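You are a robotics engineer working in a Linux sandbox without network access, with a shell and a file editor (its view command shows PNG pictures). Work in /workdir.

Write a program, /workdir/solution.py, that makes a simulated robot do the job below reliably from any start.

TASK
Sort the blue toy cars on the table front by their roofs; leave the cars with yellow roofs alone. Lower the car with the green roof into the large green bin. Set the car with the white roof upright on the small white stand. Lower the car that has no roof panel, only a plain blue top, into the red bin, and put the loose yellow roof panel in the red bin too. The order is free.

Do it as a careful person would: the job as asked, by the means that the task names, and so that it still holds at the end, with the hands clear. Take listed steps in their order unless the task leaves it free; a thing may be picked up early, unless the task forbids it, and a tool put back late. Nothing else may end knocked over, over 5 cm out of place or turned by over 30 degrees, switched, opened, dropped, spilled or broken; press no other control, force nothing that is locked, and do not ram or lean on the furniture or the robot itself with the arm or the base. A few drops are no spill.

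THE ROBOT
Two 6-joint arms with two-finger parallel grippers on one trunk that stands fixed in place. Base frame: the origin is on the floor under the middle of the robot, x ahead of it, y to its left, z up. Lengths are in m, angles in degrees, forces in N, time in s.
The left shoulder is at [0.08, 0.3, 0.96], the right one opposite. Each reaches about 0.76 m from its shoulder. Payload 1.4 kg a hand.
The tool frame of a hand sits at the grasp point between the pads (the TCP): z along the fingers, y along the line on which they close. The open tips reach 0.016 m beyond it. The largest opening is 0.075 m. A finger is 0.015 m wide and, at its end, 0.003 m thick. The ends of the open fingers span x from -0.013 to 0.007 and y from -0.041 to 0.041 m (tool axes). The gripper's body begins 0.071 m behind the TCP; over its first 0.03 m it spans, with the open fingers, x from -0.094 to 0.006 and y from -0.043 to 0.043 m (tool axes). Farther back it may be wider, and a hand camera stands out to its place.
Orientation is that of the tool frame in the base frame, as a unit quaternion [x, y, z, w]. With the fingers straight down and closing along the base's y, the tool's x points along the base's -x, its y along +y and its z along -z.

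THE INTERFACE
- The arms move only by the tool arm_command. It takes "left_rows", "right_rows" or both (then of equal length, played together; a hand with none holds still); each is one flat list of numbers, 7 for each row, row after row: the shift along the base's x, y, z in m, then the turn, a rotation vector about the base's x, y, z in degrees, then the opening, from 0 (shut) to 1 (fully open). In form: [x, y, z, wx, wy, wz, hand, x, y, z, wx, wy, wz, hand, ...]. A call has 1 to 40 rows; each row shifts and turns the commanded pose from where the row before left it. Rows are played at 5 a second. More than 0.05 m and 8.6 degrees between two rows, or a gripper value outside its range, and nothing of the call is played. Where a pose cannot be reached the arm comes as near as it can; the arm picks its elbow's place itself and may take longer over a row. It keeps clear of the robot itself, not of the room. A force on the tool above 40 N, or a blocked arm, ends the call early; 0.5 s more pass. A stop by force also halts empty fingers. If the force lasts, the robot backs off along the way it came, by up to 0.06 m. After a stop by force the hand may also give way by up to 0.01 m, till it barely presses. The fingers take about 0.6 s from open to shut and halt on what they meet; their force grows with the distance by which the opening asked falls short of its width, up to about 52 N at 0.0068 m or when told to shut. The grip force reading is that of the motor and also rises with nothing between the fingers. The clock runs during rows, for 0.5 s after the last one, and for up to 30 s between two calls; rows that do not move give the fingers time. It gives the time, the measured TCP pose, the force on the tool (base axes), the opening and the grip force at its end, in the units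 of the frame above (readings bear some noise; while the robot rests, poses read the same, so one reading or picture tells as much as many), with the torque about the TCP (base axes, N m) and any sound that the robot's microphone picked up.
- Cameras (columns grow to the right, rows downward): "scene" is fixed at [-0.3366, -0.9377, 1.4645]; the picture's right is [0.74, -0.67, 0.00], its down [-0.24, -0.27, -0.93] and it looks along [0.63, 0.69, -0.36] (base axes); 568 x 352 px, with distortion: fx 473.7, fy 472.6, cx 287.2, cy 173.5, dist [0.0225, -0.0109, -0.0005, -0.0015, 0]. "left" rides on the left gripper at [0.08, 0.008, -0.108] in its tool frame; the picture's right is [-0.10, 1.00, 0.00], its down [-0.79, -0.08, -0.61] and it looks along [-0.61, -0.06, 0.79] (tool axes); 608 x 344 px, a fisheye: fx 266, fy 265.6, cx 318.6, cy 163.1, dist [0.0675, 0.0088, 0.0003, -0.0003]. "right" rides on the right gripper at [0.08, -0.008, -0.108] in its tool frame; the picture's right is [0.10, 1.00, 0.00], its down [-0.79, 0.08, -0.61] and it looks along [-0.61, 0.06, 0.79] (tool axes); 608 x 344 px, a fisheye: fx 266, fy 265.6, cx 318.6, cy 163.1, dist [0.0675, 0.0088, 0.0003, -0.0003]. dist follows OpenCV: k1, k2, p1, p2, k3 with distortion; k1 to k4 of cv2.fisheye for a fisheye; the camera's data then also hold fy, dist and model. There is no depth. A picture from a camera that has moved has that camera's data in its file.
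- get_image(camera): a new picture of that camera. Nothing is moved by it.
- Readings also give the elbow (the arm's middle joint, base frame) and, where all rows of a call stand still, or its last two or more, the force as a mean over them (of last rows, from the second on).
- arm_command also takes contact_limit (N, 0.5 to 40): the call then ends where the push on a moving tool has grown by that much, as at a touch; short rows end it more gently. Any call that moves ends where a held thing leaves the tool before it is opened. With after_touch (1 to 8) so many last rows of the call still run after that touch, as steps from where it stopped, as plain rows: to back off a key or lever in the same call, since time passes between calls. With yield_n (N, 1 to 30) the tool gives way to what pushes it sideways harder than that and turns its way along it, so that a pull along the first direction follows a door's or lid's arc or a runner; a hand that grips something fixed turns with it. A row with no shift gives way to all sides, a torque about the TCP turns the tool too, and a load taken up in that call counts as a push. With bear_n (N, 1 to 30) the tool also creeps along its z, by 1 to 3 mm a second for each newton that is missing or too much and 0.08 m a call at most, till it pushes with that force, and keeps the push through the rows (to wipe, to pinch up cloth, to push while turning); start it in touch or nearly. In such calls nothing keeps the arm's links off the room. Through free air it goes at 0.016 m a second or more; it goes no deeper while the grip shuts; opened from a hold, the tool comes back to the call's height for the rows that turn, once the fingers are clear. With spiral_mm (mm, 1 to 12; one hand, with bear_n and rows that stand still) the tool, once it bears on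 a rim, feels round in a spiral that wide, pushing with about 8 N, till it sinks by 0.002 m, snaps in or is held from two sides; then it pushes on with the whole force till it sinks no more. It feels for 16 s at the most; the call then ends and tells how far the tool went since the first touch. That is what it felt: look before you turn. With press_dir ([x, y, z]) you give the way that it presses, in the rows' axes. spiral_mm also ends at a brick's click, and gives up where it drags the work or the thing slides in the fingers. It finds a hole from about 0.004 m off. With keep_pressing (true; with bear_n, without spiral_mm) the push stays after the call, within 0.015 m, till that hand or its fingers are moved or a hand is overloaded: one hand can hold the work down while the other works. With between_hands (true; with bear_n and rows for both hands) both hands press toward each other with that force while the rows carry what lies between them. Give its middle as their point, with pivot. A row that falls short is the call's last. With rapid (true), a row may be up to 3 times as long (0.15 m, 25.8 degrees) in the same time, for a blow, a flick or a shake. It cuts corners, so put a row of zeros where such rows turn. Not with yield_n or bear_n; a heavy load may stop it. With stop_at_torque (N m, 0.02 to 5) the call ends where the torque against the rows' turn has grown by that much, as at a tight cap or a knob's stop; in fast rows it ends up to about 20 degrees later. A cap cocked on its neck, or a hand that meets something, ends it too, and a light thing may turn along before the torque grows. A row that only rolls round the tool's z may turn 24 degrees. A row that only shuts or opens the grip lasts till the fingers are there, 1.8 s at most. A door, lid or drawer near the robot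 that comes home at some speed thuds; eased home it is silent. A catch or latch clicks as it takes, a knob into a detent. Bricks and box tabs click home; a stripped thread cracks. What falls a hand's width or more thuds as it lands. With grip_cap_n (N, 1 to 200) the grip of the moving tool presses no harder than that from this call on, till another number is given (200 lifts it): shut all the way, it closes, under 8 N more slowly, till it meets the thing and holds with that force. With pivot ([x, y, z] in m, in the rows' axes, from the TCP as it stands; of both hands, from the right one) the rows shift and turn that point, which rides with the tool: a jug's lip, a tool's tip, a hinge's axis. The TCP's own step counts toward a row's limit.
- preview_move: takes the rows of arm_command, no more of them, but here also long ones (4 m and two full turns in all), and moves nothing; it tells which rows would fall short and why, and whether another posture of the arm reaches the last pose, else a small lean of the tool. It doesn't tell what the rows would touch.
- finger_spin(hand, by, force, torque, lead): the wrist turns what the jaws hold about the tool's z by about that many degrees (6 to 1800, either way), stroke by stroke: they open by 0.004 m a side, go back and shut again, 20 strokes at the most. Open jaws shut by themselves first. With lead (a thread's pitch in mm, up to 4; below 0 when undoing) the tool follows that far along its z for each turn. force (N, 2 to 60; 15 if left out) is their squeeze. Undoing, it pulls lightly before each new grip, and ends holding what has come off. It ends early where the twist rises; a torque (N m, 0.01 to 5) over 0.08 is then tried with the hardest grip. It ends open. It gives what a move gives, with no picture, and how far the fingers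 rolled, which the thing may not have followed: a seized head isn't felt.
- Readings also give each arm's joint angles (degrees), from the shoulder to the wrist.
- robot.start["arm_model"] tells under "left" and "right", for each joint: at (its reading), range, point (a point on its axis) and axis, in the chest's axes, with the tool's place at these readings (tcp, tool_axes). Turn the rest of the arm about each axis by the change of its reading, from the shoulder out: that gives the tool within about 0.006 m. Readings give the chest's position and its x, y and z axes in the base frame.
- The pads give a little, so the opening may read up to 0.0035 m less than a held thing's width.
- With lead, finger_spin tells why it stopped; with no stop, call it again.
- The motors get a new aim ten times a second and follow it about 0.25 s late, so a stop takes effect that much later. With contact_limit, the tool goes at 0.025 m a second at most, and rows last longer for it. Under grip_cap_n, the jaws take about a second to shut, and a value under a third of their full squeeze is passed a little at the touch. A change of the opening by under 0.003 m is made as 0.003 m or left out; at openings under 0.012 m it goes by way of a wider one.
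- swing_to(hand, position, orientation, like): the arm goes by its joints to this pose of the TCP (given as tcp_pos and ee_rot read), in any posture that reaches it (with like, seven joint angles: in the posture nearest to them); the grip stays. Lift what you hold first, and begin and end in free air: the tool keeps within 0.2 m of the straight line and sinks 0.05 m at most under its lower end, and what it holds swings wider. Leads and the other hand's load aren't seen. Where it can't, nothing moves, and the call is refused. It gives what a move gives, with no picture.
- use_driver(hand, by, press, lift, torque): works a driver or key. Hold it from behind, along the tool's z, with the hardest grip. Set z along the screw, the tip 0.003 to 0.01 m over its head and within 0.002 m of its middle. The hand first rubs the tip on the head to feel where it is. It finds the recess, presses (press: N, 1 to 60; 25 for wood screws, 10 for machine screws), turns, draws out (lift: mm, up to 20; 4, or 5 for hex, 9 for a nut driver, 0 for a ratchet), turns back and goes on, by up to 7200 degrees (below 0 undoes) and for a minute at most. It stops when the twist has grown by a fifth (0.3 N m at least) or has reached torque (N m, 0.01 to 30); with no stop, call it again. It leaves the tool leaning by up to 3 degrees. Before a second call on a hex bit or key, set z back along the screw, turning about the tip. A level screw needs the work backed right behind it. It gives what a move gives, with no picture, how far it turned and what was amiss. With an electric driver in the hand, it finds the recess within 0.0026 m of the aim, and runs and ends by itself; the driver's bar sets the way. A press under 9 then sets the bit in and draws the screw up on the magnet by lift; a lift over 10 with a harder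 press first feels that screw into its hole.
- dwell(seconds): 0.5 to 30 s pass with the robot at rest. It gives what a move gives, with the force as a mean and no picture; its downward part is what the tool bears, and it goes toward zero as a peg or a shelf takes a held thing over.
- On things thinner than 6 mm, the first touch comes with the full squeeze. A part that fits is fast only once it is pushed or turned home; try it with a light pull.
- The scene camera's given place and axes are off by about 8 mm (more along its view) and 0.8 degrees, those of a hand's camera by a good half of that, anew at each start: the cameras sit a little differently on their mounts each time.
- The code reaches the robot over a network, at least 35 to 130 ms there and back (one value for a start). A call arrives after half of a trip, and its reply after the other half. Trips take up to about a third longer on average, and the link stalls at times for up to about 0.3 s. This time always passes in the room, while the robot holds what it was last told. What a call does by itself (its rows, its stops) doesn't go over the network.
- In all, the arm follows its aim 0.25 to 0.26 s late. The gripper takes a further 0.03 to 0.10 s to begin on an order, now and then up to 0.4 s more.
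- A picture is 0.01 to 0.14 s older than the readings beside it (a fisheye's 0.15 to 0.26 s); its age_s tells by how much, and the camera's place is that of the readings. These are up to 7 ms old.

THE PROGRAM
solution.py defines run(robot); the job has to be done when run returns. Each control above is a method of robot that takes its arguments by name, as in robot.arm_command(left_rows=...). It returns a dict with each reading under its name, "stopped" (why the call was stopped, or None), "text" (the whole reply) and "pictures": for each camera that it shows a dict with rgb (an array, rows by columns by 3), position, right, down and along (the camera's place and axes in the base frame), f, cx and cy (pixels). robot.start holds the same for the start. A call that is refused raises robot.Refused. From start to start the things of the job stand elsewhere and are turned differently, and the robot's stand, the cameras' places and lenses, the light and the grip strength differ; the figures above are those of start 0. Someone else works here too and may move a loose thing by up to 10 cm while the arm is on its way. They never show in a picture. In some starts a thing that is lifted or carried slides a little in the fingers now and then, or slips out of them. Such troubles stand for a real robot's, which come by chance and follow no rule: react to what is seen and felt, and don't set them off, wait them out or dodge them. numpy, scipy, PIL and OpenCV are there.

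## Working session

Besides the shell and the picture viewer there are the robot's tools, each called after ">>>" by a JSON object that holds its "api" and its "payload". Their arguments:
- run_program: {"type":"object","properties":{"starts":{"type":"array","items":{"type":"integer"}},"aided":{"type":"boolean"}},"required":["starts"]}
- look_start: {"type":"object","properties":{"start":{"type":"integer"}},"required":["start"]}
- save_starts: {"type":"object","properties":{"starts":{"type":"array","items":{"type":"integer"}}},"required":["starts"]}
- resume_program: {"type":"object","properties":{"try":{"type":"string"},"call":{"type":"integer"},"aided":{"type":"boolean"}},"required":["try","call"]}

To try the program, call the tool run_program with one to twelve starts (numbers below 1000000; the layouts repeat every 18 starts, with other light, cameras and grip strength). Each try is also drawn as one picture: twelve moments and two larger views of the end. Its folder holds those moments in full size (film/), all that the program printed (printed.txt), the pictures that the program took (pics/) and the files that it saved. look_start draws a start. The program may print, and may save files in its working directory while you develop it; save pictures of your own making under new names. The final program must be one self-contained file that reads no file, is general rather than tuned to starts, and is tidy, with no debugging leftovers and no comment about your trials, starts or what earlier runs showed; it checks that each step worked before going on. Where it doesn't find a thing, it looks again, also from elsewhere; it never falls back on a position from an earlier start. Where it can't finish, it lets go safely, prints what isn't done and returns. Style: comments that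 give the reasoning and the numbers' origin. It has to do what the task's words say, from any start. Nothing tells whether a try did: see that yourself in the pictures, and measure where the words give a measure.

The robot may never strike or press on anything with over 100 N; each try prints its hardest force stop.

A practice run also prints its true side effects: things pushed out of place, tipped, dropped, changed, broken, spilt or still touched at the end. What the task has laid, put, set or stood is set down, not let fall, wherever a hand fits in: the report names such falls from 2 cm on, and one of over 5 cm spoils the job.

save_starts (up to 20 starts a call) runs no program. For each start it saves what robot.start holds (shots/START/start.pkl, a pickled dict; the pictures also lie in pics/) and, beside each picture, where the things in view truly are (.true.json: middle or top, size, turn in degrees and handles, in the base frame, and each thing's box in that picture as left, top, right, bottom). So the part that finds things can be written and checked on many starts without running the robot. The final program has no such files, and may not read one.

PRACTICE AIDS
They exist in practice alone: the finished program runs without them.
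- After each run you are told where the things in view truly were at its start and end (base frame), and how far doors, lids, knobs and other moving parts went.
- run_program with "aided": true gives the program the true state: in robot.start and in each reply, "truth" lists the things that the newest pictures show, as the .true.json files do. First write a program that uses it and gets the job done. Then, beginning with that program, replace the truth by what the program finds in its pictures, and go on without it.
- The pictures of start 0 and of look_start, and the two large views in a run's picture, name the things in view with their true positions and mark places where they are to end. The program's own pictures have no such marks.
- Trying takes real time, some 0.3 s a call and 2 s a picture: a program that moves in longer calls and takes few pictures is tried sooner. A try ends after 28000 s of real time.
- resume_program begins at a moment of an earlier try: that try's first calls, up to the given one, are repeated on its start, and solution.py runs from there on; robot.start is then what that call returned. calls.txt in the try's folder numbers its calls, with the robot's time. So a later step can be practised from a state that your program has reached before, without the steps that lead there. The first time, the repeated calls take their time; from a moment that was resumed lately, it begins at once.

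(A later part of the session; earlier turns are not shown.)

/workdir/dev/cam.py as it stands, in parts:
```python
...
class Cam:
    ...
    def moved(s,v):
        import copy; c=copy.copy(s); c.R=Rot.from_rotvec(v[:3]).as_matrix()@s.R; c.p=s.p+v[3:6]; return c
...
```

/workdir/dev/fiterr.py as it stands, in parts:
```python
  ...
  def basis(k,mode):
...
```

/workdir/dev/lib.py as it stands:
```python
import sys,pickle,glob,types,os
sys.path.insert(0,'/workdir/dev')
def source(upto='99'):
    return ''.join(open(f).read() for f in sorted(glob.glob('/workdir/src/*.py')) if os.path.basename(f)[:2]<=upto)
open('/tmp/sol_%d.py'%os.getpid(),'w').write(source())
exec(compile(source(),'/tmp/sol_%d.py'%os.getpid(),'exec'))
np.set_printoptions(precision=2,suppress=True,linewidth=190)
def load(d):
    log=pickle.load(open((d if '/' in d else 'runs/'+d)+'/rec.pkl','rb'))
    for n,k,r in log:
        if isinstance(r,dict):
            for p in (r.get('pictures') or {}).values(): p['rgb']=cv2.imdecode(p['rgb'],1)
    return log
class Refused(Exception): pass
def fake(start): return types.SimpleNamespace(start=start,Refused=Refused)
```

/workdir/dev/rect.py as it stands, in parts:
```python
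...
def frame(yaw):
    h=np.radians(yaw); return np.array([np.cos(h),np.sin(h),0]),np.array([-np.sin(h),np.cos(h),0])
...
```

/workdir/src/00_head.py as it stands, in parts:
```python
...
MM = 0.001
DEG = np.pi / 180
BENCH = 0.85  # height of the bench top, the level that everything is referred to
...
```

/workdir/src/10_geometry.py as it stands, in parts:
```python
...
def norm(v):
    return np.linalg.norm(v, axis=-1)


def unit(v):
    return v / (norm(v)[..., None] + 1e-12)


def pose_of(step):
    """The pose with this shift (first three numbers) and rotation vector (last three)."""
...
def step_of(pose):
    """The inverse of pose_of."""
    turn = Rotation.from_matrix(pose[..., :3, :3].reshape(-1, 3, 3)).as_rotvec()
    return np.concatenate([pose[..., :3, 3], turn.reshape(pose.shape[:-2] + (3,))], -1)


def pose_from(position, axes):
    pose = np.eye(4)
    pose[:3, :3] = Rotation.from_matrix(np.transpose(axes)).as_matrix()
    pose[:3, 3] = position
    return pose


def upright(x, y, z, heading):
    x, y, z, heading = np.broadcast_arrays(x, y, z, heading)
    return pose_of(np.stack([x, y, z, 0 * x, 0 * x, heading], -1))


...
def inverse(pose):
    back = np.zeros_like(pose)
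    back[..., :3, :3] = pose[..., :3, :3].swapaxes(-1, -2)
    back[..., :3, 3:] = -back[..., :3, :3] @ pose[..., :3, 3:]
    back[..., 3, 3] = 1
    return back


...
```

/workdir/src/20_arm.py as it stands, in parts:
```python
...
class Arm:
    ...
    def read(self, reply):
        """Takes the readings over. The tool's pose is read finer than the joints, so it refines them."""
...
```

View /workdir/v/a.png

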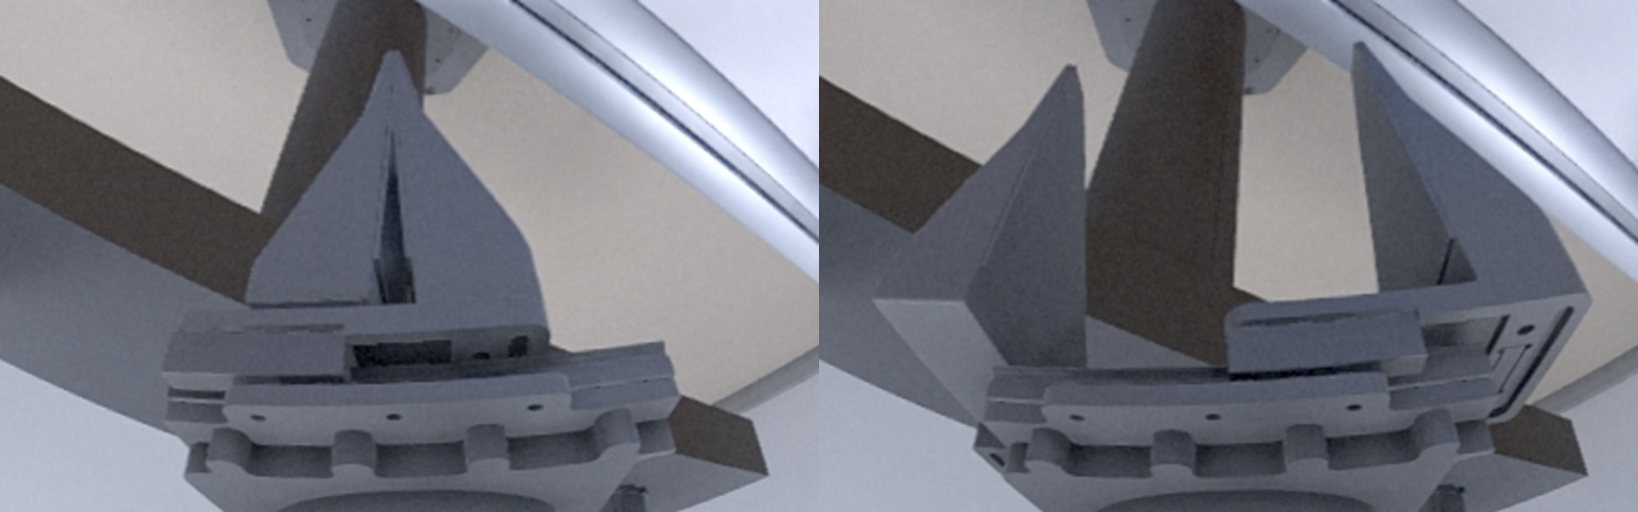

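```bash
cd /workdir; cat > src/30_shapes.py <<'E'


# ---------------------------------------------------------------- the shapes of things
# Each shape is a set of painted convex parts. The sizes, in mm, were measured in close pictures.
# A thing's frame lies on the ground under its middle, with x toward its front and z up.

NONE, BLUE, GREEN, RED, YELLOW, WHITE, DARK = range(7)


class Shape:
    def __init__(self, parts, colour=NONE, shaded=False):
        self.colour = colour  # the paint that covers most of it
        self.shaded = shaded  # whether edges that show only by their shading are of use
        self.paints = np.array([paint for paint, _ in parts])
        self.parts = [np.array(points, float) * MM for _, points in parts]
        planes, firsts, edges, sides, owners = [], [], [], [], []
        for number, points in enumerate(self.parts):
            hull = ConvexHull(points)
            _, kept, face = np.unique(hull.equations.round(5) + 0.0, axis=0, return_index=True, return_inverse=True)
            face = face.ravel() + len(planes)
            firsts.append(len(planes))
            planes += list(hull.equations[kept])
            for triangle, corner in np.argwhere(face[:, None] < face[hull.neighbors]):
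                edges.append(points[np.delete(hull.simplices[triangle], corner)])
                sides.append((face[triangle], face[hull.neighbors[triangle, corner]]))
                owners.append(number)
        self.planes, self.firsts = np.array(planes, np.float32), firsts
        self.edges, self.sides, self.owners = np.array(edges), np.array(sides), np.array(owners)
        self.sharp = np.prod(self.planes[self.sides, :3], 1).sum(1) < 0.5
        corners = np.vstack(self.parts)
        self.low, self.high = corners.min(0), corners.max(0)
        self.middle = (self.low + self.high) / 2
        self.radius = norm(corners - self.middle).max()

    def cast(self, pose, rays):
        """How far each ray from the camera goes to the shape (inf: it misses), and the part it meets."""
        depth, part = np.full(len(rays), np.inf), np.zeros(len(rays), int)
        eye, rays = inverse(pose)[:3, 3], rays @ pose[:3, :3]
        way = self.middle - eye
        near = (norm(way) < self.radius) | (norm(np.cross(rays, way)) < self.radius) & (rays @ way > 0)
        if near.any():
            slope = rays[near].astype(np.float32) @ self.planes[:, :3].T + np.float32(1e-9)
            reach = -(self.planes @ np.append(eye, 1).astype(np.float32)) / slope
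            enter = np.maximum.reduceat(np.where(slope < 0, reach, -np.inf), self.firsts, axis=1)
            leave = np.minimum.reduceat(np.where(slope < 0, np.inf, reach), self.firsts, axis=1)
            enter[(enter > leave) | (enter < 0)] = np.inf
            depth[near], part[near] = enter.min(1), enter.argmin(1)
        return depth, part


def box(xs, ys, zs):
    return [(x, y, z) for x in xs for y in ys for z in zs]


def other_side(points):
    return [(x, -y, z) for x, y, z in points]


def both_sides(points):
    return list(points) + other_side(points)


def ring(radius, corners):
    angle = (np.arange(corners) + 0.5) * 2 * np.pi / corners
    return zip(radius * np.cos(angle), radius * np.sin(angle))


def screw(x, z):
    return [(x + a, b, z - down) for a, b in ring(SIZE['screw'][0], 8) for down in (0, 1.5)]


def wheel_disc(x, radius, ys):
    return [(x + a, y, 17 + b) for a, b in ring(radius, 16 if radius > 8 else 8) for y in ys]


def roof_panel(x, z):
    """57 by 45 by 7 mm with round corners; its upper edge is bevelled."""
    return [(x + a * u, b * v, z + w) for u, v, w in SIZE['panel'] for a in (-1, 1) for b in (-1, 1)]


SIZE = dict(
    body=[(82, 12, 12), (82, 12, 28), (78, 31, 10), (77, 29, 31), (71, 38, 9), (69, 35, 35), (50, 40, 8), (50, 39, 36),
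          (55, 24, 42), (18, 33, 46), (-52, 33, 46), (-51, 40, 8), (-51, 39, 37), (-72, 38, 9), (-72, 34, 40),
          (-78, 34, 12), (-78, 31, 36), (-82, 14, 14), (-82, 14, 32)],
    cabin=[(20, 31, 45), (-52, 31, 45), (6, 26, 58), (-38, 26, 58), (2, 20, 61.5), (-34, 20, 61.5)],
    side=[(10, 31.5, 46), (-38, 31.5, 46), (2, 27.5, 56), (-30, 27.5, 56)],
    screen=[(20, 24, 46), (9, 21, 56)],
    rear=[(-51.5, 22, 47), (-41.5, 20, 56)],
    panel=[(22.5, 22, 0), (20.5, 26.5, 0), (16, 28.5, 0), (22.5, 22, 4), (20.5, 26.5, 4), (16, 28.5, 4), (19, 22, 7), (15, 25, 7)],
    screw=[4.4], screws=[(-24, 66), (33, 47)], plain_screw=[(-24, 65)],
    wheels=[49, -51, 17, 32, 41.5, 10.5, 4.2], roof=[-17, 58],
    bin=[115.5, 74, 111, 70, 125, 70, 9, 3, 5], label=[53.5, 33, 59],
    stand=[85, 25, 38, 4, 4, 9, 14, 41, 4, 3], foot=[12, 12, 25, 25, 3],
    tip=[(5, 2.5, 16), (-4, 2.5, 16), (6, 7, -7), (-24, 5, -7)],
    root=[(6, 23.4, -47), (-45, 8, -30), (-60, 20, -47)],
)


def car_shape(roof):
    """A car with a roof panel of that paint, or with none (BLUE)."""
    S = SIZE
    parts = [(BLUE, both_sides(S['body'])), (BLUE, both_sides(S['cabin']))]
    for pane in (S['screen'], S['rear']):
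        parts.append((DARK, both_sides([(x - np.sign(x) * back, y, z) for x, y, z in pane for back in (0, 3)])))
    one_side = [(DARK, [(x, y - back, z) for x, y, z in S['side'] for back in (0, 3)])]
    front, rear, radius, inner, outer, rim, hub = S['wheels']
    for x in (front, rear):
        one_side += [(DARK, wheel_disc(x, radius, (inner, outer))), (WHITE, wheel_disc(x, rim, (outer, outer + 0.3))),
                     (RED, wheel_disc(x, hub, (outer, outer + 1.2)))]
    parts += one_side + [(paint, other_side(points)) for paint, points in one_side]
    parts += [(RED, screw(*S['screws'][1])), (RED, screw(*(S['plain_screw'] if roof == BLUE else S['screws'])[0]))]
    if roof != BLUE:
        parts.append((roof, roof_panel(*S['roof'])))
    return Shape(parts, BLUE)


def bin_shape(paint):
    """An open bin that widens a little upward. Its front wall is low and bears a white label."""
    top_x, top_y, foot_x, foot_y, height, front, post, wall, floor = SIZE['bin']

    def piece(xs, ys, zs):  # x and y as at the rim
        return [(x - np.sign(x) * (top_x - foot_x) * (1 - z / height), y - np.sign(y) * (top_y - foot_y) * (1 - z / height), z)
                for x, y, z in box(xs, ys, zs)]
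    side = [piece((-top_x, top_x), (top_y - wall, top_y), (0, height)),
            piece((top_x - wall, top_x), (top_y - post, top_y), (front, height))]
    pieces = side + [other_side(points) for points in side] + [
        piece((-top_x, top_x), (-top_y, top_y), (0, floor)),
        piece((-top_x, wall - top_x), (-top_y, top_y), (0, height)),
        piece((top_x - wall, top_x), (-top_y, top_y), (0, front)),
        piece((-top_x, 15 - top_x), (-top_y, top_y), (107, 111))]  # a ledge along the back wall
    half, low, high = SIZE['label']
    label = piece((top_x - 1, top_x + 0.5), (-half, half), (low, high))
    return Shape([(paint, points) for points in pieces] + [(WHITE, label)], paint, shaded=True)


def stand_shape():
    """A plate on a pedestal, with a lip at each end and a lipped tab at each side."""
    length, width, top, thick, lip, lip_height, tab, tab_out, tab_height, tab_lip = SIZE['stand']
    px, py, bx, by, bz = SIZE['foot']
    pieces = [box((-length - lip, length + lip), (-width, width), (top - thick, top)),
              box((-tab, tab), (-tab_out - tab_lip, tab_out + tab_lip), (top - thick, top)),
              box((-px, px), (-py, py), (bz, top - thick)), box((-bx, bx), (-by, by), (0, bz))]
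    for sign in (-1, 1):
        pieces += [box((sign * length, sign * (length + lip)), (-width, width), (top, top + lip_height)),
                   box((-tab, tab), (sign * tab_out, sign * (tab_out + tab_lip)), (top, top + tab_height))]
    return Shape([(WHITE, points) for points in pieces], shaded=True)


def fingers_shape(width):
    """The two fingers in the tool frame, that far apart."""
    pieces = [SIZE['tip'], SIZE['tip'][2:] + SIZE['root']]
    pieces = [[(x, width / MM / 2 + y * out, z) for x, y, z in points for out in (0, 1)] for points in pieces]
    return Shape([(DARK, points) for points in pieces + [other_side(points) for points in pieces]])


HAND_BODY = Shape([(DARK, box((-94, 9), (-66, 66), (-75, -48))), (DARK, box((-94, 9), (-45, 45), (-190, -75)))])
E
cat > src/40_picture.py <<'E'


# ---------------------------------------------------------------- pictures

def ramp(value, low, high):
    return np.clip((value - low) / (high - low), 0, 1)


class Picture:
    """A hand camera's picture. Poses given to it are in the camera's frame."""

    def __init__(self, data):
        self.focal, self.centre = np.array([data['f'], data['fy']]), np.array([data['cx'], data['cy']])
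        self.angles = np.linspace(0, np.pi / 2, 400)
        self.radii = self.angles * (1 + sum(k * self.angles ** (2 * i + 2) for i, k in enumerate(data['dist'])))
        self.size = np.array(data['rgb'].shape[1::-1])
        rgb = cv2.GaussianBlur(data['rgb'].astype(np.float32), (0, 0), 0.7)
        # The bench and the walls are nearly grey, so the bright, pale pixels give the colour cast.
        pale = (rgb.min(2) > 0.7 * rgb.max(2)) & (rgb.min(2) > 100) & (rgb.max(2) < 250)
        if pale.sum() > 2000:
            rgb *= rgb[pale].mean() / rgb[pale].mean(0)
        self.rgb = rgb
        hue, saturation, value = cv2.split(cv2.cvtColor(rgb + 6, cv2.COLOR_RGB2HSV))
        # cues[paint] rises by about 1 where a pixel of that paint begins.
        self.cues = np.zeros((7,) + hue.shape, np.float32)
        for paint, middle, half, least in ((BLUE, 209, 20, 0.36), (GREEN, 128, 36, 0.22),
                                           (RED, 355, 24, 0.24), (YELLOW, 52, 14, 0.28)):
            off = np.abs((hue - middle + 180) % 360 - 180)
            self.cues[paint] = ramp(off, half + 5, half - 5) * ramp(saturation, least - 0.08, least + 0.12)
        self.cues[DARK] = -np.log(value + 10) / 0.7
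        self.paint = np.where(self.cues[BLUE:WHITE].max(0) > 0.5, BLUE + self.cues[BLUE:WHITE].argmax(0),
                              np.where(value > 0.5 * np.percentile(value, 90), WHITE, DARK))

    def pixels(self, points):
        side = norm(points[..., :2]) + 1e-9
        angle = np.arctan2(side, points[..., 2])
        radius = np.interp(angle, self.angles, self.radii)
        return points[..., :2] * (radius / side)[..., None] * self.focal + self.centre

    def rays(self, pixels):
        flat = (pixels - self.centre) / self.focal
        angle = np.interp(norm(flat), self.radii, self.angles)[..., None]
        return np.concatenate([unit(flat) * np.sin(angle), np.cos(angle)], -1)

    def shows(self, pixels):
        """Inside the picture, and inside the lens's circle."""
        return (np.abs(pixels - self.size / 2) < self.size / 2 - 4).all(-1) & (norm(pixels - self.centre) < 312)

    @staticmethod
    def at(plane, pixels):
        return cv2.remap(plane, pixels.astype(np.float32), None, cv2.INTER_LINEAR, borderMode=cv2.BORDER_REPLICATE)

    @staticmethod
    def first_hits(scene, rays):
        """For each ray: the depth, the number of the shape in the scene, its part and its paint."""
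        depth, which, part, paint = np.full(len(rays), np.inf), *np.full((3, len(rays)), [[-1], [0], [NONE]])
        for number, (shape, pose) in enumerate(scene):
            far, piece = shape.cast(pose, rays)
            hit = far < depth
            depth[hit], which[hit], part[hit], paint[hit] = far[hit], number, piece[hit], shape.paints[piece[hit]]
        return depth, which, part, paint

    def outline(self, shape, pose, others, spacing=4.0):
        """Points on the edges of the shape that ought to show, their directions, and the paints beside them."""
        eye = inverse(pose)[:3, 3]
        facing = (shape.planes @ np.append(eye, 1) > 0)[shape.sides]
        rim = facing[:, 0] != facing[:, 1]
        edges = np.flatnonzero(rim | facing.all(1) & shape.sharp & shape.shaded)
        ends = shape.edges[edges]
        run = np.append(0, np.cumsum(norm(np.diff(unit(ends - eye), axis=1))[:, 0] * self.focal[0]))
        spot = np.interp(np.arange(0.5, run[-1], max(spacing, run[-1] / 1200)), run, np.arange(len(run)))
        edges, ends = edges[spot.astype(int)], ends[spot.astype(int)]
        along = ends[:, 1] - ends[:, 0]
        points, along = ends[:, 0] + (spot % 1)[:, None] * along, unit(along)
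        pixels, across = self.edge_pixels(pose, points, along)
        keep = self.shows(pixels)
        edges, points, along, pixels, across = (a[keep] for a in (edges, points, along, pixels, across))

        probes = pixels + np.array([0, -1.5, 1.5])[:, None, None] * across
        depth, which, part, paint = (a.reshape(3, -1) for a in self.first_hits(
            [(shape, pose)] + others, self.rays(probes.reshape(-1, 2))))
        distance = norm(points - eye)
        own = (which[1:] == 0) & (part[1:] == shape.owners[edges])
        keep = (depth[0] > distance - 1.5 * MM) & own.any(0)
        keep &= ((which[1:] <= 0) | (depth[1:] > distance)).all(0)
        shade = (paint[1] == paint[2]) | np.isin(paint[1:], (NONE, WHITE)).all(0)
        step = (depth[1:] > distance + 8 * MM).any(0) & ~own.all(0)
        keep &= ~shade | shape.shaded & np.where(rim[edges], step, own.all(0))
        return points[keep], along[keep], np.where(shade, NONE, paint[1:]).T[keep]

    def edge_pixels(self, pose, points, along):
        """Where edge points lie in the picture, and the direction across the edge there."""
        pixels = self.pixels(moved(pose, points))
        tangent = unit(self.pixels(moved(pose, points + 0.2 * MM * along)) - pixels)
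        return pixels, tangent[:, ::-1] * [-1, 1]

    def edge_signs(self, pixels, across, paints, reach):
        """For each point, at whole pixels across its edge: how well an edge between its paints shows
        (0 to 1), and exactly where that edge lies."""
        offsets = np.arange(-reach - 2, reach + 3)
        line = pixels[:, None] + offsets[:, None] * across[:, None]
        tangent = across[:, None, ::-1] * [-1, 1]
        rgb = sum(self.at(self.rgb, line + side * tangent) for side in (-1, 0, 1)) / 3
        slope = norm(rgb[:, 2:] - rgb[:, :-2])
        before, peak, after = slope[:, :-2], slope[:, 1:-1], slope[:, 2:]
        cues = np.array([self.at(cue, line) for cue in self.cues])
        rows = np.arange(len(pixels))
        change = cues[paints[:, 0], rows] - cues[paints[:, 1], rows]
        fits = np.where(paints.any(1)[:, None], ramp(change[:, :-4] - change[:, 4:], 0.15, 0.6), 0.7)
        contrast = peak / (norm(rgb[:, 2:-2]) + 40)
        sign = fits * ramp(contrast, 0.02, 0.10) * (0.7 + 0.3 * peak / (peak.max(1, keepdims=True) + 1e-6))
        sign *= (peak >= before) & (peak > after) & self.shows(line[:, 2:-2])
        exact = offsets[2:-2] + 0.5 * (after - before) / np.maximum(2 * peak - before - after, 1e-6)
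        return sign, np.where(sign > 0, exact, 1e3)

    def fit(self, shape, pose, spread, others, chance):
        """Lays the shape's edges on the picture's. spread is the covariance of the pose's error."""
        prior = np.linalg.inv(spread + 1e-10 * np.eye(6))
        start = pose
        for stage, blur in enumerate((2.5, 1.6, 1.0, 1.0)):
            points, along, paints = self.outline(shape, pose, others)
            if len(points) < 16:
                return None
            pixels, across = self.edge_pixels(pose, points, along)
            lever = ((self.pixels(moved(pose @ pose_of(1e-5 * np.eye(6)), points)) - pixels) * across).sum(-1).T / 1e-5
            # The shapes are right to about 0.7 mm, edges are found to about 0.6 pixels.
            error = np.hypot(0.6, 0.7 * MM * self.focal[0] / norm(moved(pose, points)))
            doubt = np.sqrt(((lever @ spread) * lever).sum(1))
            reach = int(np.clip(2.5 * doubt.max() * (stage == 0), 4 + 2 * error.max(), 20))
            sign, exact = self.edge_signs(pixels, across, paints, reach)
            so_far = step_of(inverse(start) @ pose)
            step = np.zeros(6)
            if stage == 0:
                wide = cv2.GaussianBlur(sign.astype(np.float32), (9, 1), 1.6) * 4
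                wide = np.pad(np.minimum(wide, 1), ((0, 0), (1, 1)))
                step = search(lambda steps: wide[np.arange(len(wide)), np.clip(
                    steps @ lever.T + reach + 1.5, 0, 2 * reach + 2).astype(int)].mean(1) * 30, spread, chance, 500)
            for _ in range(4):
                off = (exact - (lever @ step)[:, None]) / error[:, None]
                vote = sign / (1 + (off / (1.5 * blur)) ** 2) ** 2
                best = vote.argmax(1)[:, None]
                vote, found, off = (np.take_along_axis(a, best, 1)[:, 0] for a in (vote, exact, off))
                # Neighbouring points err together, so all of them count as 16 at most.
                weight = np.sqrt(vote * min(1, 16 / (vote.sum() + 1e-9))) / error
                rows = lever * weight[:, None]
                step = np.linalg.solve(4 * rows.T @ rows + prior, 4 * rows.T @ (found * weight) - prior @ so_far)
            pose = pose @ pose_of(step)
        seen = (np.take_along_axis(sign, best, 1)[:, 0] > 0.2) & (np.abs(off) < 2)
        counts = np.where(paints.any(1), 1, 0.3)
        return Fit(pose, rows, found * weight - rows @ step, (seen * counts).sum() / counts.sum(), seen.sum())

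    def locate(self, shape, pose, spread, others, chance):
        """A rough pose from afar: the one at which the shape's box covers its own colour best."""
        middle = moved(pose, shape.middle[None])[0]
        span = (shape.radius + 2.5 * np.sqrt(np.diag(spread)[:3].max())) / norm(middle)
        grain = max(2, int(min(shape.radius / norm(middle), 1) * self.focal[0] / 9))
        pixels = np.mgrid[0:self.size[0]:grain, 0:self.size[1]:grain].reshape(2, -1).T
        pixels = pixels[self.shows(pixels) & (self.rays(pixels) @ unit(middle) > np.cos(min(span, 2)))]
        pixels = chance.permutation(pixels)[:2500]
        rays, paint = self.rays(pixels), self.paint[pixels[:, 1], pixels[:, 0]]
        depth, _, _, known = self.first_hits(others, rays)
        worth = np.where(paint == shape.colour, 1.0, np.where(paint == WHITE, -0.7, -0.2))
        worth[(depth < norm(middle)) | (known == shape.colour) & (paint == shape.colour)] = 0
        if (worth > 0).sum() < 8:
            return None
        rays, worth = rays[worth != 0].astype(np.float32), worth[worth != 0]
        low, high = shape.low, shape.high - [0, 0, 0.012 * (shape.colour == BLUE)]

        def cover(steps):
            back = inverse(pose @ pose_of(steps)).astype(np.float32)
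            slant = 1 / (back[:, :3, :3] @ rays.T + np.float32(1e-9))
            first, second = ((bound[:, None].astype(np.float32) - back[:, :3, 3:]) * slant for bound in (low, high))
            return (np.minimum(first, second).max(1).clip(0) < np.maximum(first, second).min(1)) @ worth / 4
        return pose @ pose_of(search(cover, spread, chance, 400))


class Fit:
    """A pose that a picture gave: rows @ (step from it) should equal values."""

    def __init__(self, pose, rows, values, agreement, points):
        basis, self.rows = np.linalg.qr(rows)
        self.pose, self.values = pose, basis.T @ values
        self.agreement, self.points = agreement, points


def search(score, spread, chance, count):
    """The cross-entropy method: the likely step of the highest score."""
    prior = np.linalg.inv(spread + 1e-10 * np.eye(6))
    steps = chance.multivariate_normal(np.zeros(6), spread, 2 * count, method='eigh')
    steps[0] = 0
    scatter = steps.copy()
    for shrink in (0.35, 0.2, 0.12, 0.06, 0):
        order = np.argsort(((steps @ prior) * steps).sum(1) / 2 - score(steps))
        best = steps[order[:12]]
        steps = best[chance.integers(12, size=count)] + shrink * chance.permutation(scatter)[:count]
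        steps[:12] = best
    return best[0]
E
cat > dev/ovl.py <<'E'
from lib import *
COL=np.array([(255,255,255),(255,128,0),(0,255,0),(0,0,255),(0,255,255),(255,255,255),(0,0,0)])
def draw(pic,raw,items,scale=3,crop=None,others=[]):
    im=cv2.resize(raw[...,::-1],None,fx=scale,fy=scale,interpolation=cv2.INTER_CUBIC); allp=[]
    for i,(sh,pose) in enumerate(items):
        pts,al,pa=pic.outline(sh,pose,[o for j,o in enumerate(items) if j!=i]+others,2.5)
        if not len(pts): continue
        px,ac=pic.edge_pixels(pose,pts,al); allp.append(px)
        sg,ex=pic.edge_signs(px,ac,pa,4); ok=((sg>0.2)&(np.abs(ex)<2.0)).any(1)
        for p,o,q in zip(px,ok,pa): cv2.circle(im,tuple(np.round(((p+0.5)*scale-0.5)*4).astype(int)),5,((0,255,0) if q.any() else (255,255,0)) if o else (255,0,255),-1,cv2.LINE_AA,2)
    if crop is not None and allp:
        p=allp[0]; c=((p.min(0)+p.max(0))/2*scale).astype(int); im=np.pad(im,((crop[1],crop[1]),(crop[0],crop[0]),(0,0)))
        im=im[c[1]+crop[1]//2:c[1]+crop[1]//2+crop[1],c[0]+crop[0]//2:c[0]+crop[0]//2+crop[0]]
    return im
def sheet(ims,cols,out='v/a.png'):
    ims=list(ims)
    while len(ims)%cols: ims.append(ims[0]*0)
    cv2.imwrite(out,np.vstack([np.hstack(ims[i:i+cols]) for i in range(0,len(ims),cols)]))
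E
cat > dev/set3.py <<'E'
from ovl import *
from cam import Cam
L,X=pickle.load(open('dev/sfm.pkl','rb'))
bad={25,29,30,31,32,38,43,44,47,48}
def things3(i):
    return {'white':upright(0.475,-0.42,BENCH,np.pi),'green':upright(0.475,-0.095,BENCH,np.pi),'plain':upright(0.4695,0.1615,BENCH,-133.3*DEG),
      'gbin':upright(*((0.534,-0.26) if 6<=i<=51 else (0.505,-0.25)),BENCH,np.pi),'rbin':upright(0.512,0.415,BENCH,120*DEG),'panel':upright(0.488,0.06,BENCH,np.pi),'stand':upright(0.687,0.042,BENCH,55*DEG)}
def shapes():
    return {'white':car_shape(WHITE),'green':car_shape(GREEN),'plain':car_shape(BLUE),'gbin':bin_shape(GREEN),'rbin':bin_shape(RED),'panel':Shape([(YELLOW,roof_panel(0,0))],YELLOW),'stand':stand_shape()}
def view(i):
    l=L[i]; c=Cam(l['pic']); h=l['cam']; T=pose_from(l['read'][h+'_tcp_pos'],Rotation.from_quat(l['read'][h+'_ee_rot']).as_matrix().T)
    m=inverse(pose_from(c.p,c.R.T))@T; c=c.moved(X[i]); C=pose_from(c.p,c.R.T)
    return Picture(l['pic']),l['pic']['rgb'],C,m,l['read'][h+'_gripper_width']
E
cat > /tmp/t.py <<'E'
import sys; sys.path.insert(0,'dev')
from set3 import *
import time
S=shapes(); ims=[]; ch=np.random.default_rng(0)
for i,k in [(0,'white'),(3,'white'),(10,'white'),(17,'green'),(35,'plain'),(37,'plain'),(40,'plain'),(41,'plain'),(7,'white')]:
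    pic,raw,C,m,w=view(i); T=things3(i)
    oth=[(S[n],inverse(C)@T[n]) for n in T if n!=k]+[(fingers_shape(w),m),(HAND_BODY,m)]
    t=time.time(); f=pic.fit(S[k],inverse(C)@T[k],np.diag(np.r_[[0.003]*3,[1*DEG]*3]**2),oth,ch)
    if f: print(i,k,'%.2f'%f.agreement,f.points,step_of(inverse(T[k])@C@f.pose)/np.r_[[MM]*3,[DEG]*3],'%.2f'%(time.time()-t))
    ims.append(draw(pic,raw,[(S[k],inverse(C)@T[k])],3,(540,400),oth))
sheet(ims,3)
E
python /tmp/t.py
```

```text
0 white 0.81 146 [-0.66 -0.31  3.28 -0.32  0.51  0.63] 0.03
3 white 0.65 109 [-3.21  0.1   0.88 -0.7   1.4  -0.3 ] 0.03
10 white 0.65 104 [-0.29 -0.98  3.17 -0.75  0.94  0.35] 0.03
17 green 0.76 169 [-0.87 -2.01  0.45 -1.03  0.29  0.37] 0.03
35 plain 0.73 118 [-0.45  2.09  0.86  1.11 -0.17 -0.46] 0.03
37 plain 0.86 162 [-0.86 -1.13  3.2   0.44  0.8   0.41] 0.03
40 plain 0.86 152 [-0.52 -1.37  3.92  1.23  0.37  0.32] 0.03
41 plain 0.76 110 [-0.48  0.01  3.01  0.5   0.51 -0.98] 0.02
7 white 0.57 106 [-1.33 -0.12  3.48 -0.39  0.61 -0.34] 0.03
```

View /workdir/v/a.png

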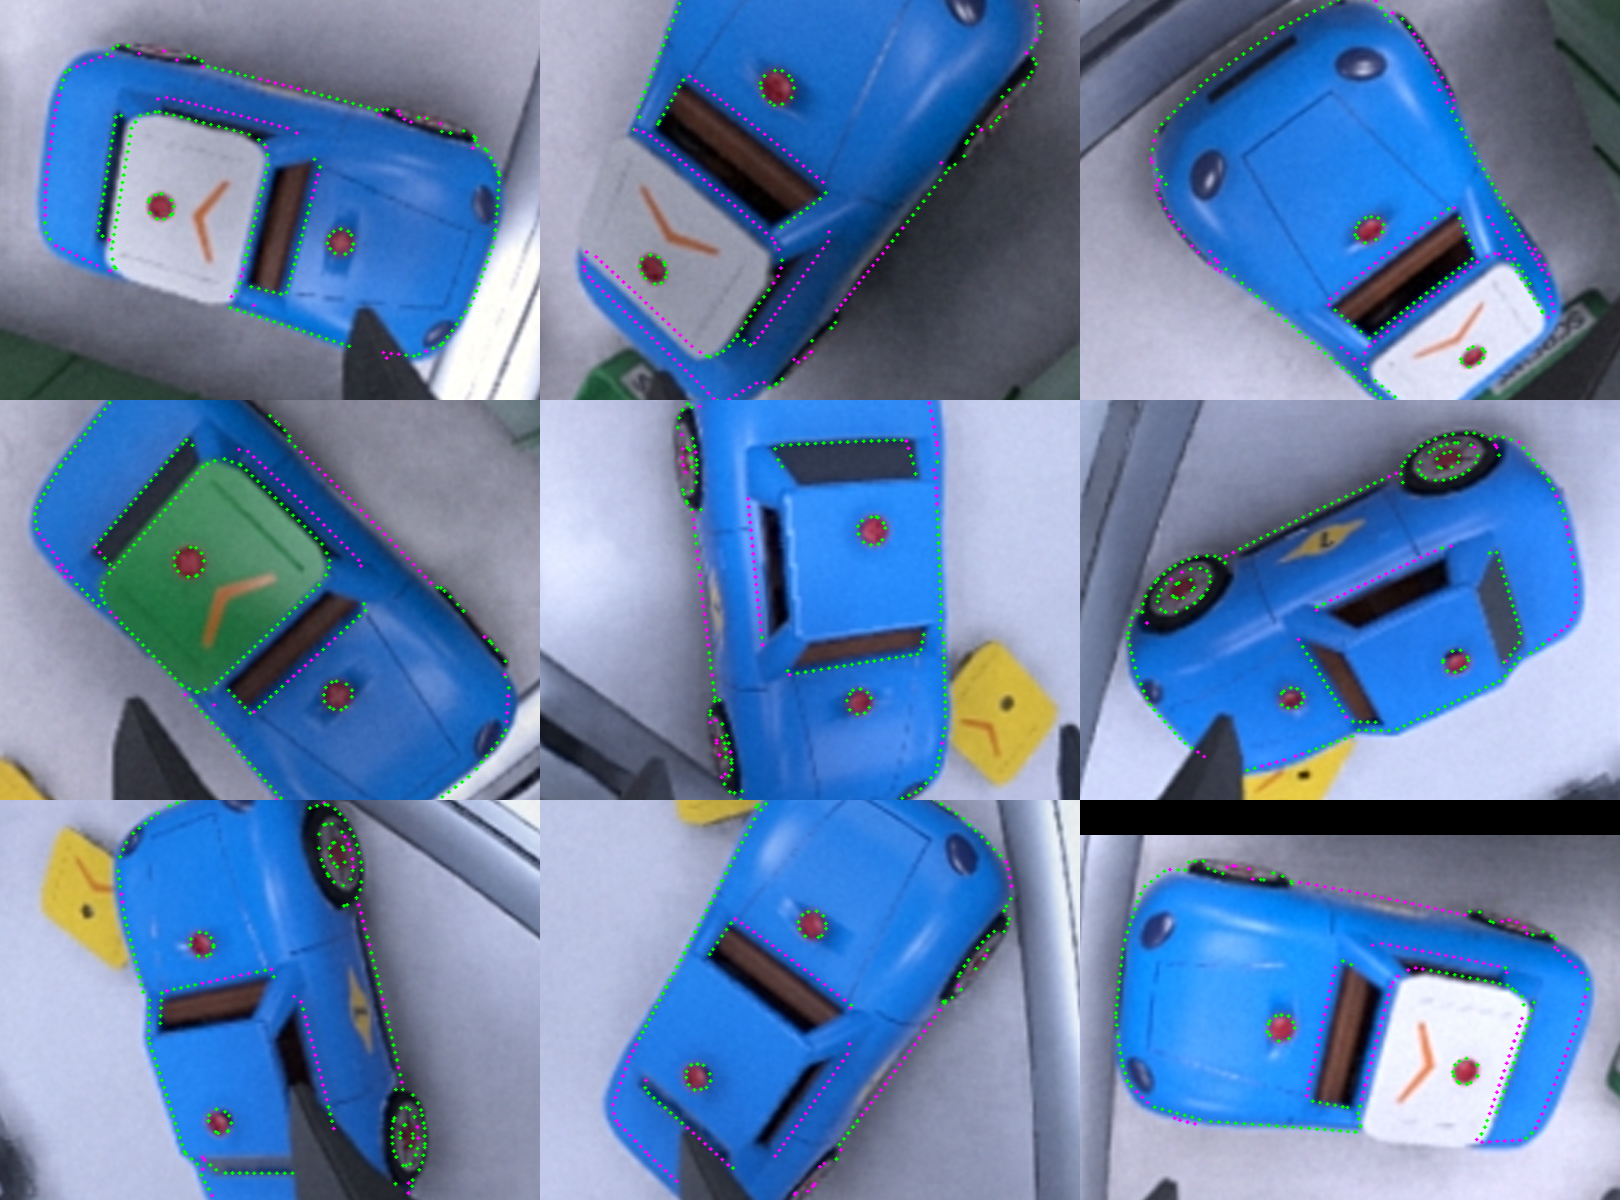

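```bash
cd /workdir; python - <<'E'
s=open('src/30_shapes.py').read()
a=s.index("    body=[("); b=s.index("    panel=[(")
s=s[:a]+'''    nose=[(82, 12, 12), (82, 12, 28), (78, 31, 10), (78, 30, 28), (72, 20, 37), (69, 38, 9), (69, 38, 28), (66, 31, 38),
          (48, 40, 8), (48, 40, 30), (48, 34, 41), (48, 15, 43)],
    doors=[(20, 37, 8), (20, 38, 28), (20, 35, 41), (20, 28, 46), (-25, 37, 8), (-25, 38, 28), (-25, 35, 41), (-25, 28, 46)],
    tail=[(-52, 40, 8), (-52, 40, 32), (-52, 34, 44), (-72, 38, 9), (-72, 38, 32), (-72, 31, 43),
          (-80, 32, 12), (-80, 31, 37), (-82, 14, 14), (-82, 14, 39)],
    cabin=[(20, 30, 45), (-52, 30, 45), (6, 25, 58), (-39, 25, 58)],
    side=[(8, 29, 47), (-32, 29, 47), (2, 26, 56), (-30, 26, 56)],
    screen=[(18, 23, 46), (7, 21, 56)],
    rear=[(-51, 22, 47), (-41, 20, 57)],
'''+s[b:]
s=s.replace("""parts = [(BLUE, both_sides(S['body'])), (BLUE, both_sides(S['cabin']))]""","""parts = [(BLUE, both_sides(p)) for p in (S['nose'] + S['doors'][:4], S['doors'], S['doors'][4:] + S['tail'], S['cabin'])]""")
s=s.replace("for back in (0, 3)","for back in (0, 0.5)")
s=s.replace("""            depth[near], part[near] = enter.min(1), enter.argmin(1)
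""","""            part[near] = (enter - 2 * MM * (self.paints != self.colour)).argmin(1)  # flat details win a tie
            depth[near] = enter.min(1)
""")
open('src/30_shapes.py','w').write(s)
s=open('src/40_picture.py').read()
s=s.replace("depth[0] > distance - 1.5 * MM","depth[0] > distance - 2.5 * MM")
open('src/40_picture.py','w').write(s)
E
cat > dev/refine.py <<'E'
"bundle adjustment of SIZE entries and per-view camera corrections"
from set3 import *
import lib, re, copy
def flat(keys): return np.concatenate([np.ravel(SIZE[k]) for k in keys]).astype(float)
def unflat(keys,v):
    i=0
    for k in keys:
        a=np.array(SIZE[k],float); b=v[i:i+a.size].reshape(a.shape); i+=a.size
        SIZE[k]=[tuple(r) for r in b.tolist()] if a.ndim==2 else b.tolist()
def rawverts(make):
    class Raw:
        def __init__(s,parts,*a,**k): s.v=np.vstack([np.array(p,float) for _,p in parts])*MM
    keep=lib.Shape; lib.Shape=Raw; globals()['Shape']=Raw
    try: return make().v
    finally: lib.Shape=keep; globals()['Shape']=keep
def refine(keys,views,sig,rounds=8,fixed=(),reach0=7):
    """views: dicts pic, items=[(make, camera_from_thing)], others, prior (6 sigmas), pivot"""
    th0=flat(keys); th=th0.copy(); n=len(th); sg=np.full(n,float(sig))
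    i=0
    for k in keys:
        for kk,j in fixed:
            if kk==k: sg[i+j]=0.05
        i+=np.size(SIZE[k])
    for v in views: v.setdefault('x',np.zeros(6))
    for it in range(rounds):
        cache={}
        def get(make):
            if make not in cache:
                unflat(keys,th); sh=make(); v0=rawverts(make); D=[]
                for j in range(n):
                    t=th.copy(); t[j]+=0.01; unflat(keys,t); D.append((rawverts(make)-v0)/0.01)
                unflat(keys,th); off=np.cumsum([0]+[len(p) for p in sh.parts])
                idx=np.array([[off[o]+norm(sh.parts[o]-e).argmin() for e in ed] for ed,o in zip(sh.edges,sh.owners)])
                cache[make]=(sh,np.array(D),idx)
            return cache[make]
        H=np.diag(1/sg**2); g=(th0-th)/sg**2; blocks=[]; R=[]; A=[]
        for v in views:
            pic=v['pic']; M=pose_of(v['x']); items=[(get(mk)[0],M@T) for mk,T in v['items']]; Js=[];rs=[]
            for q,(mk,_) in enumerate(v['items']):
                sh,D,idx=get(mk); T=items[q][1]
                if not D.any() and not v.get('anchor',True): continue
                P,al,pa=pic.outline(sh,T,items[:q]+items[q+1:]+v['others'],3)
                if len(P)<5: continue
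                px,ac=pic.edge_pixels(T,P,al); reach=max(3,reach0-it); s,ex=pic.edge_signs(px,ac,pa,reach)
                vote=s/(1+(ex/max(1.5,5-0.7*it))**2)**2; b=vote.argmax(1); r=ex[range(len(b)),b]; w=vote.max(1); r[w<1e-4]=0
                a=sh.edges[:,0]; d=sh.edges[:,1]-a; f=np.clip(((P[:,None]-a)*d).sum(-1)/(d*d).sum(-1),0,1); e=norm(P[:,None]-a-f[...,None]*d).argmin(1); f=f[range(len(e)),e][:,None]
                G=np.stack([((pic.pixels(moved(T,P+1e-5*k))-px)*ac).sum(1)/1e-5 for k in np.eye(3)],1)
                Jt=np.einsum('nk,jnk->nj',G,D[:,idx[e,0]]*(1-f)+D[:,idx[e,1]]*f)
                Jc=((pic.pixels(moved(pose_of(1e-5*np.eye(6))@T,P))-px)*ac).sum(-1).T/1e-5
                ww=np.sqrt(w)/2.0; Js.append(np.hstack([Jt,Jc])*ww[:,None]); rs.append(r*ww); R.append(r[w>0.1]); A.append((w>0.05)&(np.abs(r)<1.5))
            if not Js: blocks.append(None); continue
            J=np.vstack(Js); r=np.concatenate(rs); B=J.T@J; bb=J.T@r; Pi=np.diag(1/np.array(v['prior'])**2)
            C=np.linalg.inv(B[n:,n:]+Pi); bc=bb[n:]-Pi@v['x']
            H+=B[:n,:n]-B[:n,n:]@C@B[n:,:n]; g+=bb[:n]-B[:n,n:]@C@bc; blocks.append((C,bc,B[n:,:n]))
        d=np.linalg.solve(H,g)*(it>0); th+=d
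        for v,bl in zip(views,blocks):
            if bl: v['x']=v['x']+bl[0]@(bl[1]-bl[2]@d)
        print(it,'median px %.2f within1.5 %.2f maxstep %.1f'%(np.median(np.abs(np.concatenate(R))),np.concatenate(A).mean(),np.abs(d).max()),flush=True)
    unflat(keys,np.round(th*2)/2)
def store(keys):
    s=open('/workdir/src/30_shapes.py').read(); a=s.index('SIZE = dict('); b=s.index('\n)\n',a)
    f=lambda v:re.sub(r'\.0\b','',repr(v))
    s=s[:a]+'SIZE = dict(\n'+'\n'.join('    %s=%s,'%(k,f(v)) for k,v in SIZE.items())+s[b:]
    open('/workdir/src/30_shapes.py','w').write(s)
    for k in keys: print(k,f(SIZE[k]))
MK={'white':lambda:car_shape(WHITE),'green':lambda:car_shape(GREEN),'plain':lambda:car_shape(BLUE),'gbin':lambda:bin_shape(GREEN),'rbin':lambda:bin_shape(RED),'panel':lambda:lib.Shape([(YELLOW,roof_panel(0,0))],YELLOW),'stand':stand_shape}
E
cat > /tmp/t.py <<'E'
import sys; sys.path.insert(0,'dev')
from refine import *
views=[]
for i in range(len(L)):
    if i in bad: continue
    pic,raw,C,m,w=view(i); T=things3(i)
    views.append(dict(i=i,raw=raw,pic=pic,items=[(MK[k],inverse(C)@T[k]) for k in T if k!='stand'],others=[(fingers_shape(w+0.0),m),(HAND_BODY,m)],prior=[0.002]*3+[0.4*DEG]*3))
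keys=['nose','doors','tail','cabin','side','screen','rear','panel','screw','screws','plain_screw','wheels','roof','bin','label']
refine(keys,views,1.2,10,fixed=[('wheels',2),('bin',8),('roof',1)]); store(keys)
pickle.dump({v['i']:v['x'] for v in views},open('dev/x2.pkl','wb'))
ims=[]
for i,k in [(0,0),(3,0),(10,0),(17,1),(35,2),(37,2),(40,2),(41,2),(7,0)]:
    v=[v for v in views if v['i']==i][0]; it=[(mk(),pose_of(v['x'])@T) for mk,T in v['items']]
    ims.append(draw(v['pic'],v['raw'],[it[k]]+it[:k]+it[k+1:],3,(540,400),v['others']))
sheet(ims,3)
E
python /tmp/t.py
```

```text
0 median px 0.97 within1.5 0.62 maxstep 0.0
1 median px 0.84 within1.5 0.70 maxstep 3.0
2 median px 0.40 within1.5 0.83 maxstep 1.3
3 median px 0.34 within1.5 0.85 maxstep 0.8
4 median px 0.31 within1.5 0.85 maxstep 0.6
5 median px 0.28 within1.5 0.86 maxstep 0.6
6 median px 0.28 within1.5 0.86 maxstep 0.5
7 median px 0.27 within1.5 0.85 maxstep 0.7
8 median px 0.27 within1.5 0.85 maxstep 0.6
9 median px 0.27 within1.5 0.85 maxstep 0.8
nose [(82, 12.5, 13.5), (81.5, 12.5, 27), (78, 30.5, 11), (79, 29.5, 29), (73, 20, 37.5), (69, 37.5, 9.5), (70.5, 39.5, 29.5), (67, 32.5, 39.5), (48, 40, 8), (48, 42, 31), (48.5, 36, 42.5), (48, 15, 43)]
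doors [(19.5, 36, 9), (20, 39, 29), (19, 36.5, 40.5), (18.5, 28.5, 47), (-25, 36, 8.5), (-24.5, 39.5, 28.5), (-25, 37.5, 41), (-25, 28, 46)]
tail [(-52, 40, 8), (-51.5, 42.5, 32.5), (-52.5, 35.5, 45.5), (-72, 38, 9.5), (-72.5, 40, 34.5), (-73, 31.5, 45), (-78, 31, 12), (-79, 30.5, 38), (-80.5, 14, 14.5), (-81, 14.5, 41)]
cabin [(20.5, 31.5, 46), (-52, 30, 45), (6, 26, 59.5), (-39, 25.5, 60)]
side [(7, 29.5, 46.5), (-34.5, 28.5, 47), (0.5, 27, 57), (-32, 26.5, 56.5)]
screen [(18, 24.5, 46), (8, 20.5, 57.5)]
rear [(-52.5, 24, 46), (-39, 20, 58)]
panel [(20.5, 22, 2.5), (19, 25.5, 1.5), (14.5, 26.5, -1.5), (23, 22.5, 5), (21, 26, 4.5), (15, 28.5, 4), (19, 22, 7.5), (15, 25.5, 7.5)]
screw [4.5]
screws [(-24.5, 65.5), (32.5, 46.5)]
plain_screw [(-24.5, 65)]
wheels [48.5, -51, 17, 32, 42.5, 11.5, 4.5]
roof [-18, 58]
bin [116, 73.5, 112.5, 70.5, 124.5, 70.5, 10.5, 0, 5]
label [53, 31.5, 56]Traceback (most recent call last):
  File "/tmp/t.py", line 13, in <module>
    v=[v for v in views if v['i']==i][0]; it=[(mk(),pose_of(v['x'])@T) for mk,T in v['items']]
                                               ~~^^
  File "/workdir/dev/refine.py", line 66, in <lambda>
    MK={'white':lambda:car_shape(WHITE),'green':lambda:car_shape(GREEN),'plain':lambda:car_shape(BLUE),'gbin':lambda:bin_shape(GREEN),'rbin':lambda:bin_shape(RED),'panel':lambda:lib.Shape([(YELLOW,roof_panel(0,0))],YELLOW),'stand':stand_shape}
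                                                                                                                     ~~~~~~~~~^^^^^^^
  File "/tmp/sol_2234.py", line 359, in bin_shape
    return Shape([(paint, points) for points in pieces] + [(WHITE, label)], paint, shaded=True)
  File "/tmp/sol_2234.py", line 241, in __init__
    hull = ConvexHull(points)
  File "scipy/spatial/_qhull.pyx", line 2492, in scipy.spatial._qhull.ConvexHull.__init__
  File "scipy/spatial/_qhull.pyx", line 356, in scipy.spatial._qhull._Qhull.__init__
scipy.spatial._qhull.QhullError: QH6154 Qhull precision error: Initial simplex is flat (facet 1 is coplanar with the interior point)

While executing:  | qhull i Qt
Options selected for Qhull 2020.2.r 2020/08/31:
  run-id 1807231529  incidence  Qtriangulate  _pre-merge  _zero-centrum
  _max-width 0.23  Error-roundoff 1.7e-16  _one-merge 1.2e-15
  _near-inside 6e-15  Visible-distance 3.5e-16  U-max-coplanar 3.5e-16
  Width-outside 6.9e-16  _wide-facet 2.1e-15  _maxoutside 1.4e-15

precision problems (corrected unless 'Q0' or an error)
      2 degenerate hyperplanes recomputed with gaussian elimination
      2 nearly singular or axis-parallel hyperplanes
      2 zero divisors during back substitute
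      2 zero divisors during gaussian elimination

The input to qhull appears to be less than 3 dimensional, or a
computation has overflowed.

Qhull could not construct a clearly convex simplex from points:
- p2(v4): -0.11 0.071     0
- p0(v3): -0.11 0.071     0
- p5(v2):  0.12 0.073  0.12
- p1(v1): -0.12 0.073  0.12

The center point is coplanar with a facet, or a vertex is coplanar
with a neighboring facet.  The maximum round off error for
computing distances is 1.7e-16.  The center point, facets and distances
to the center point are as follows:

center point -0.05625    0.072  0.06225

facet p0 p5 p1 distance= 8.2e-18
facet p2 p5 p1 distance= -8.2e-18
facet p2 p0 p1 distance= -0.038
facet p2 p0 p5 distance= -0.00076

These points either have a maximum or minimum x-coordinate, or
they maximize the determinant for k coordinates.  Trial points
are first selected from points that maximize a coordinate.

The min and max coordinates for each dimension are:
  0:    -0.116     0.116  difference= 0.232
  1:    0.0705    0.0735  difference= 0.003
  2:         0    0.1245  difference= 0.1245

If the input should be full dimensional, you have several options that
may determine an initial simplex:
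  - use 'QJ'  to joggle the input and make it full dimensional
  - use 'QbB' to scale the points to the unit cube
  - use 'QR0' to randomly rotate the input for different maximum points
  - use 'Qs'  to search all points for the initial simplex
  - use 'En'  to specify a maximum roundoff error less than 1.7e-16.
  - trace execution with 'T3' to see the determinant for each point.

If the input is lower dimensional:
  - use 'QJ' to joggle the input and make it full dimensional
  - use 'Qbk:0Bk:0' to delete coordinate k from the input.  You should
    pick the coordinate with the least range.  The hull will have the
    correct topology.
  - determine the flat containing the points, rotate the points
    into a coordinate plane, and delete the other coordinates.
  - add one or more points to make the input full dimensional.
```

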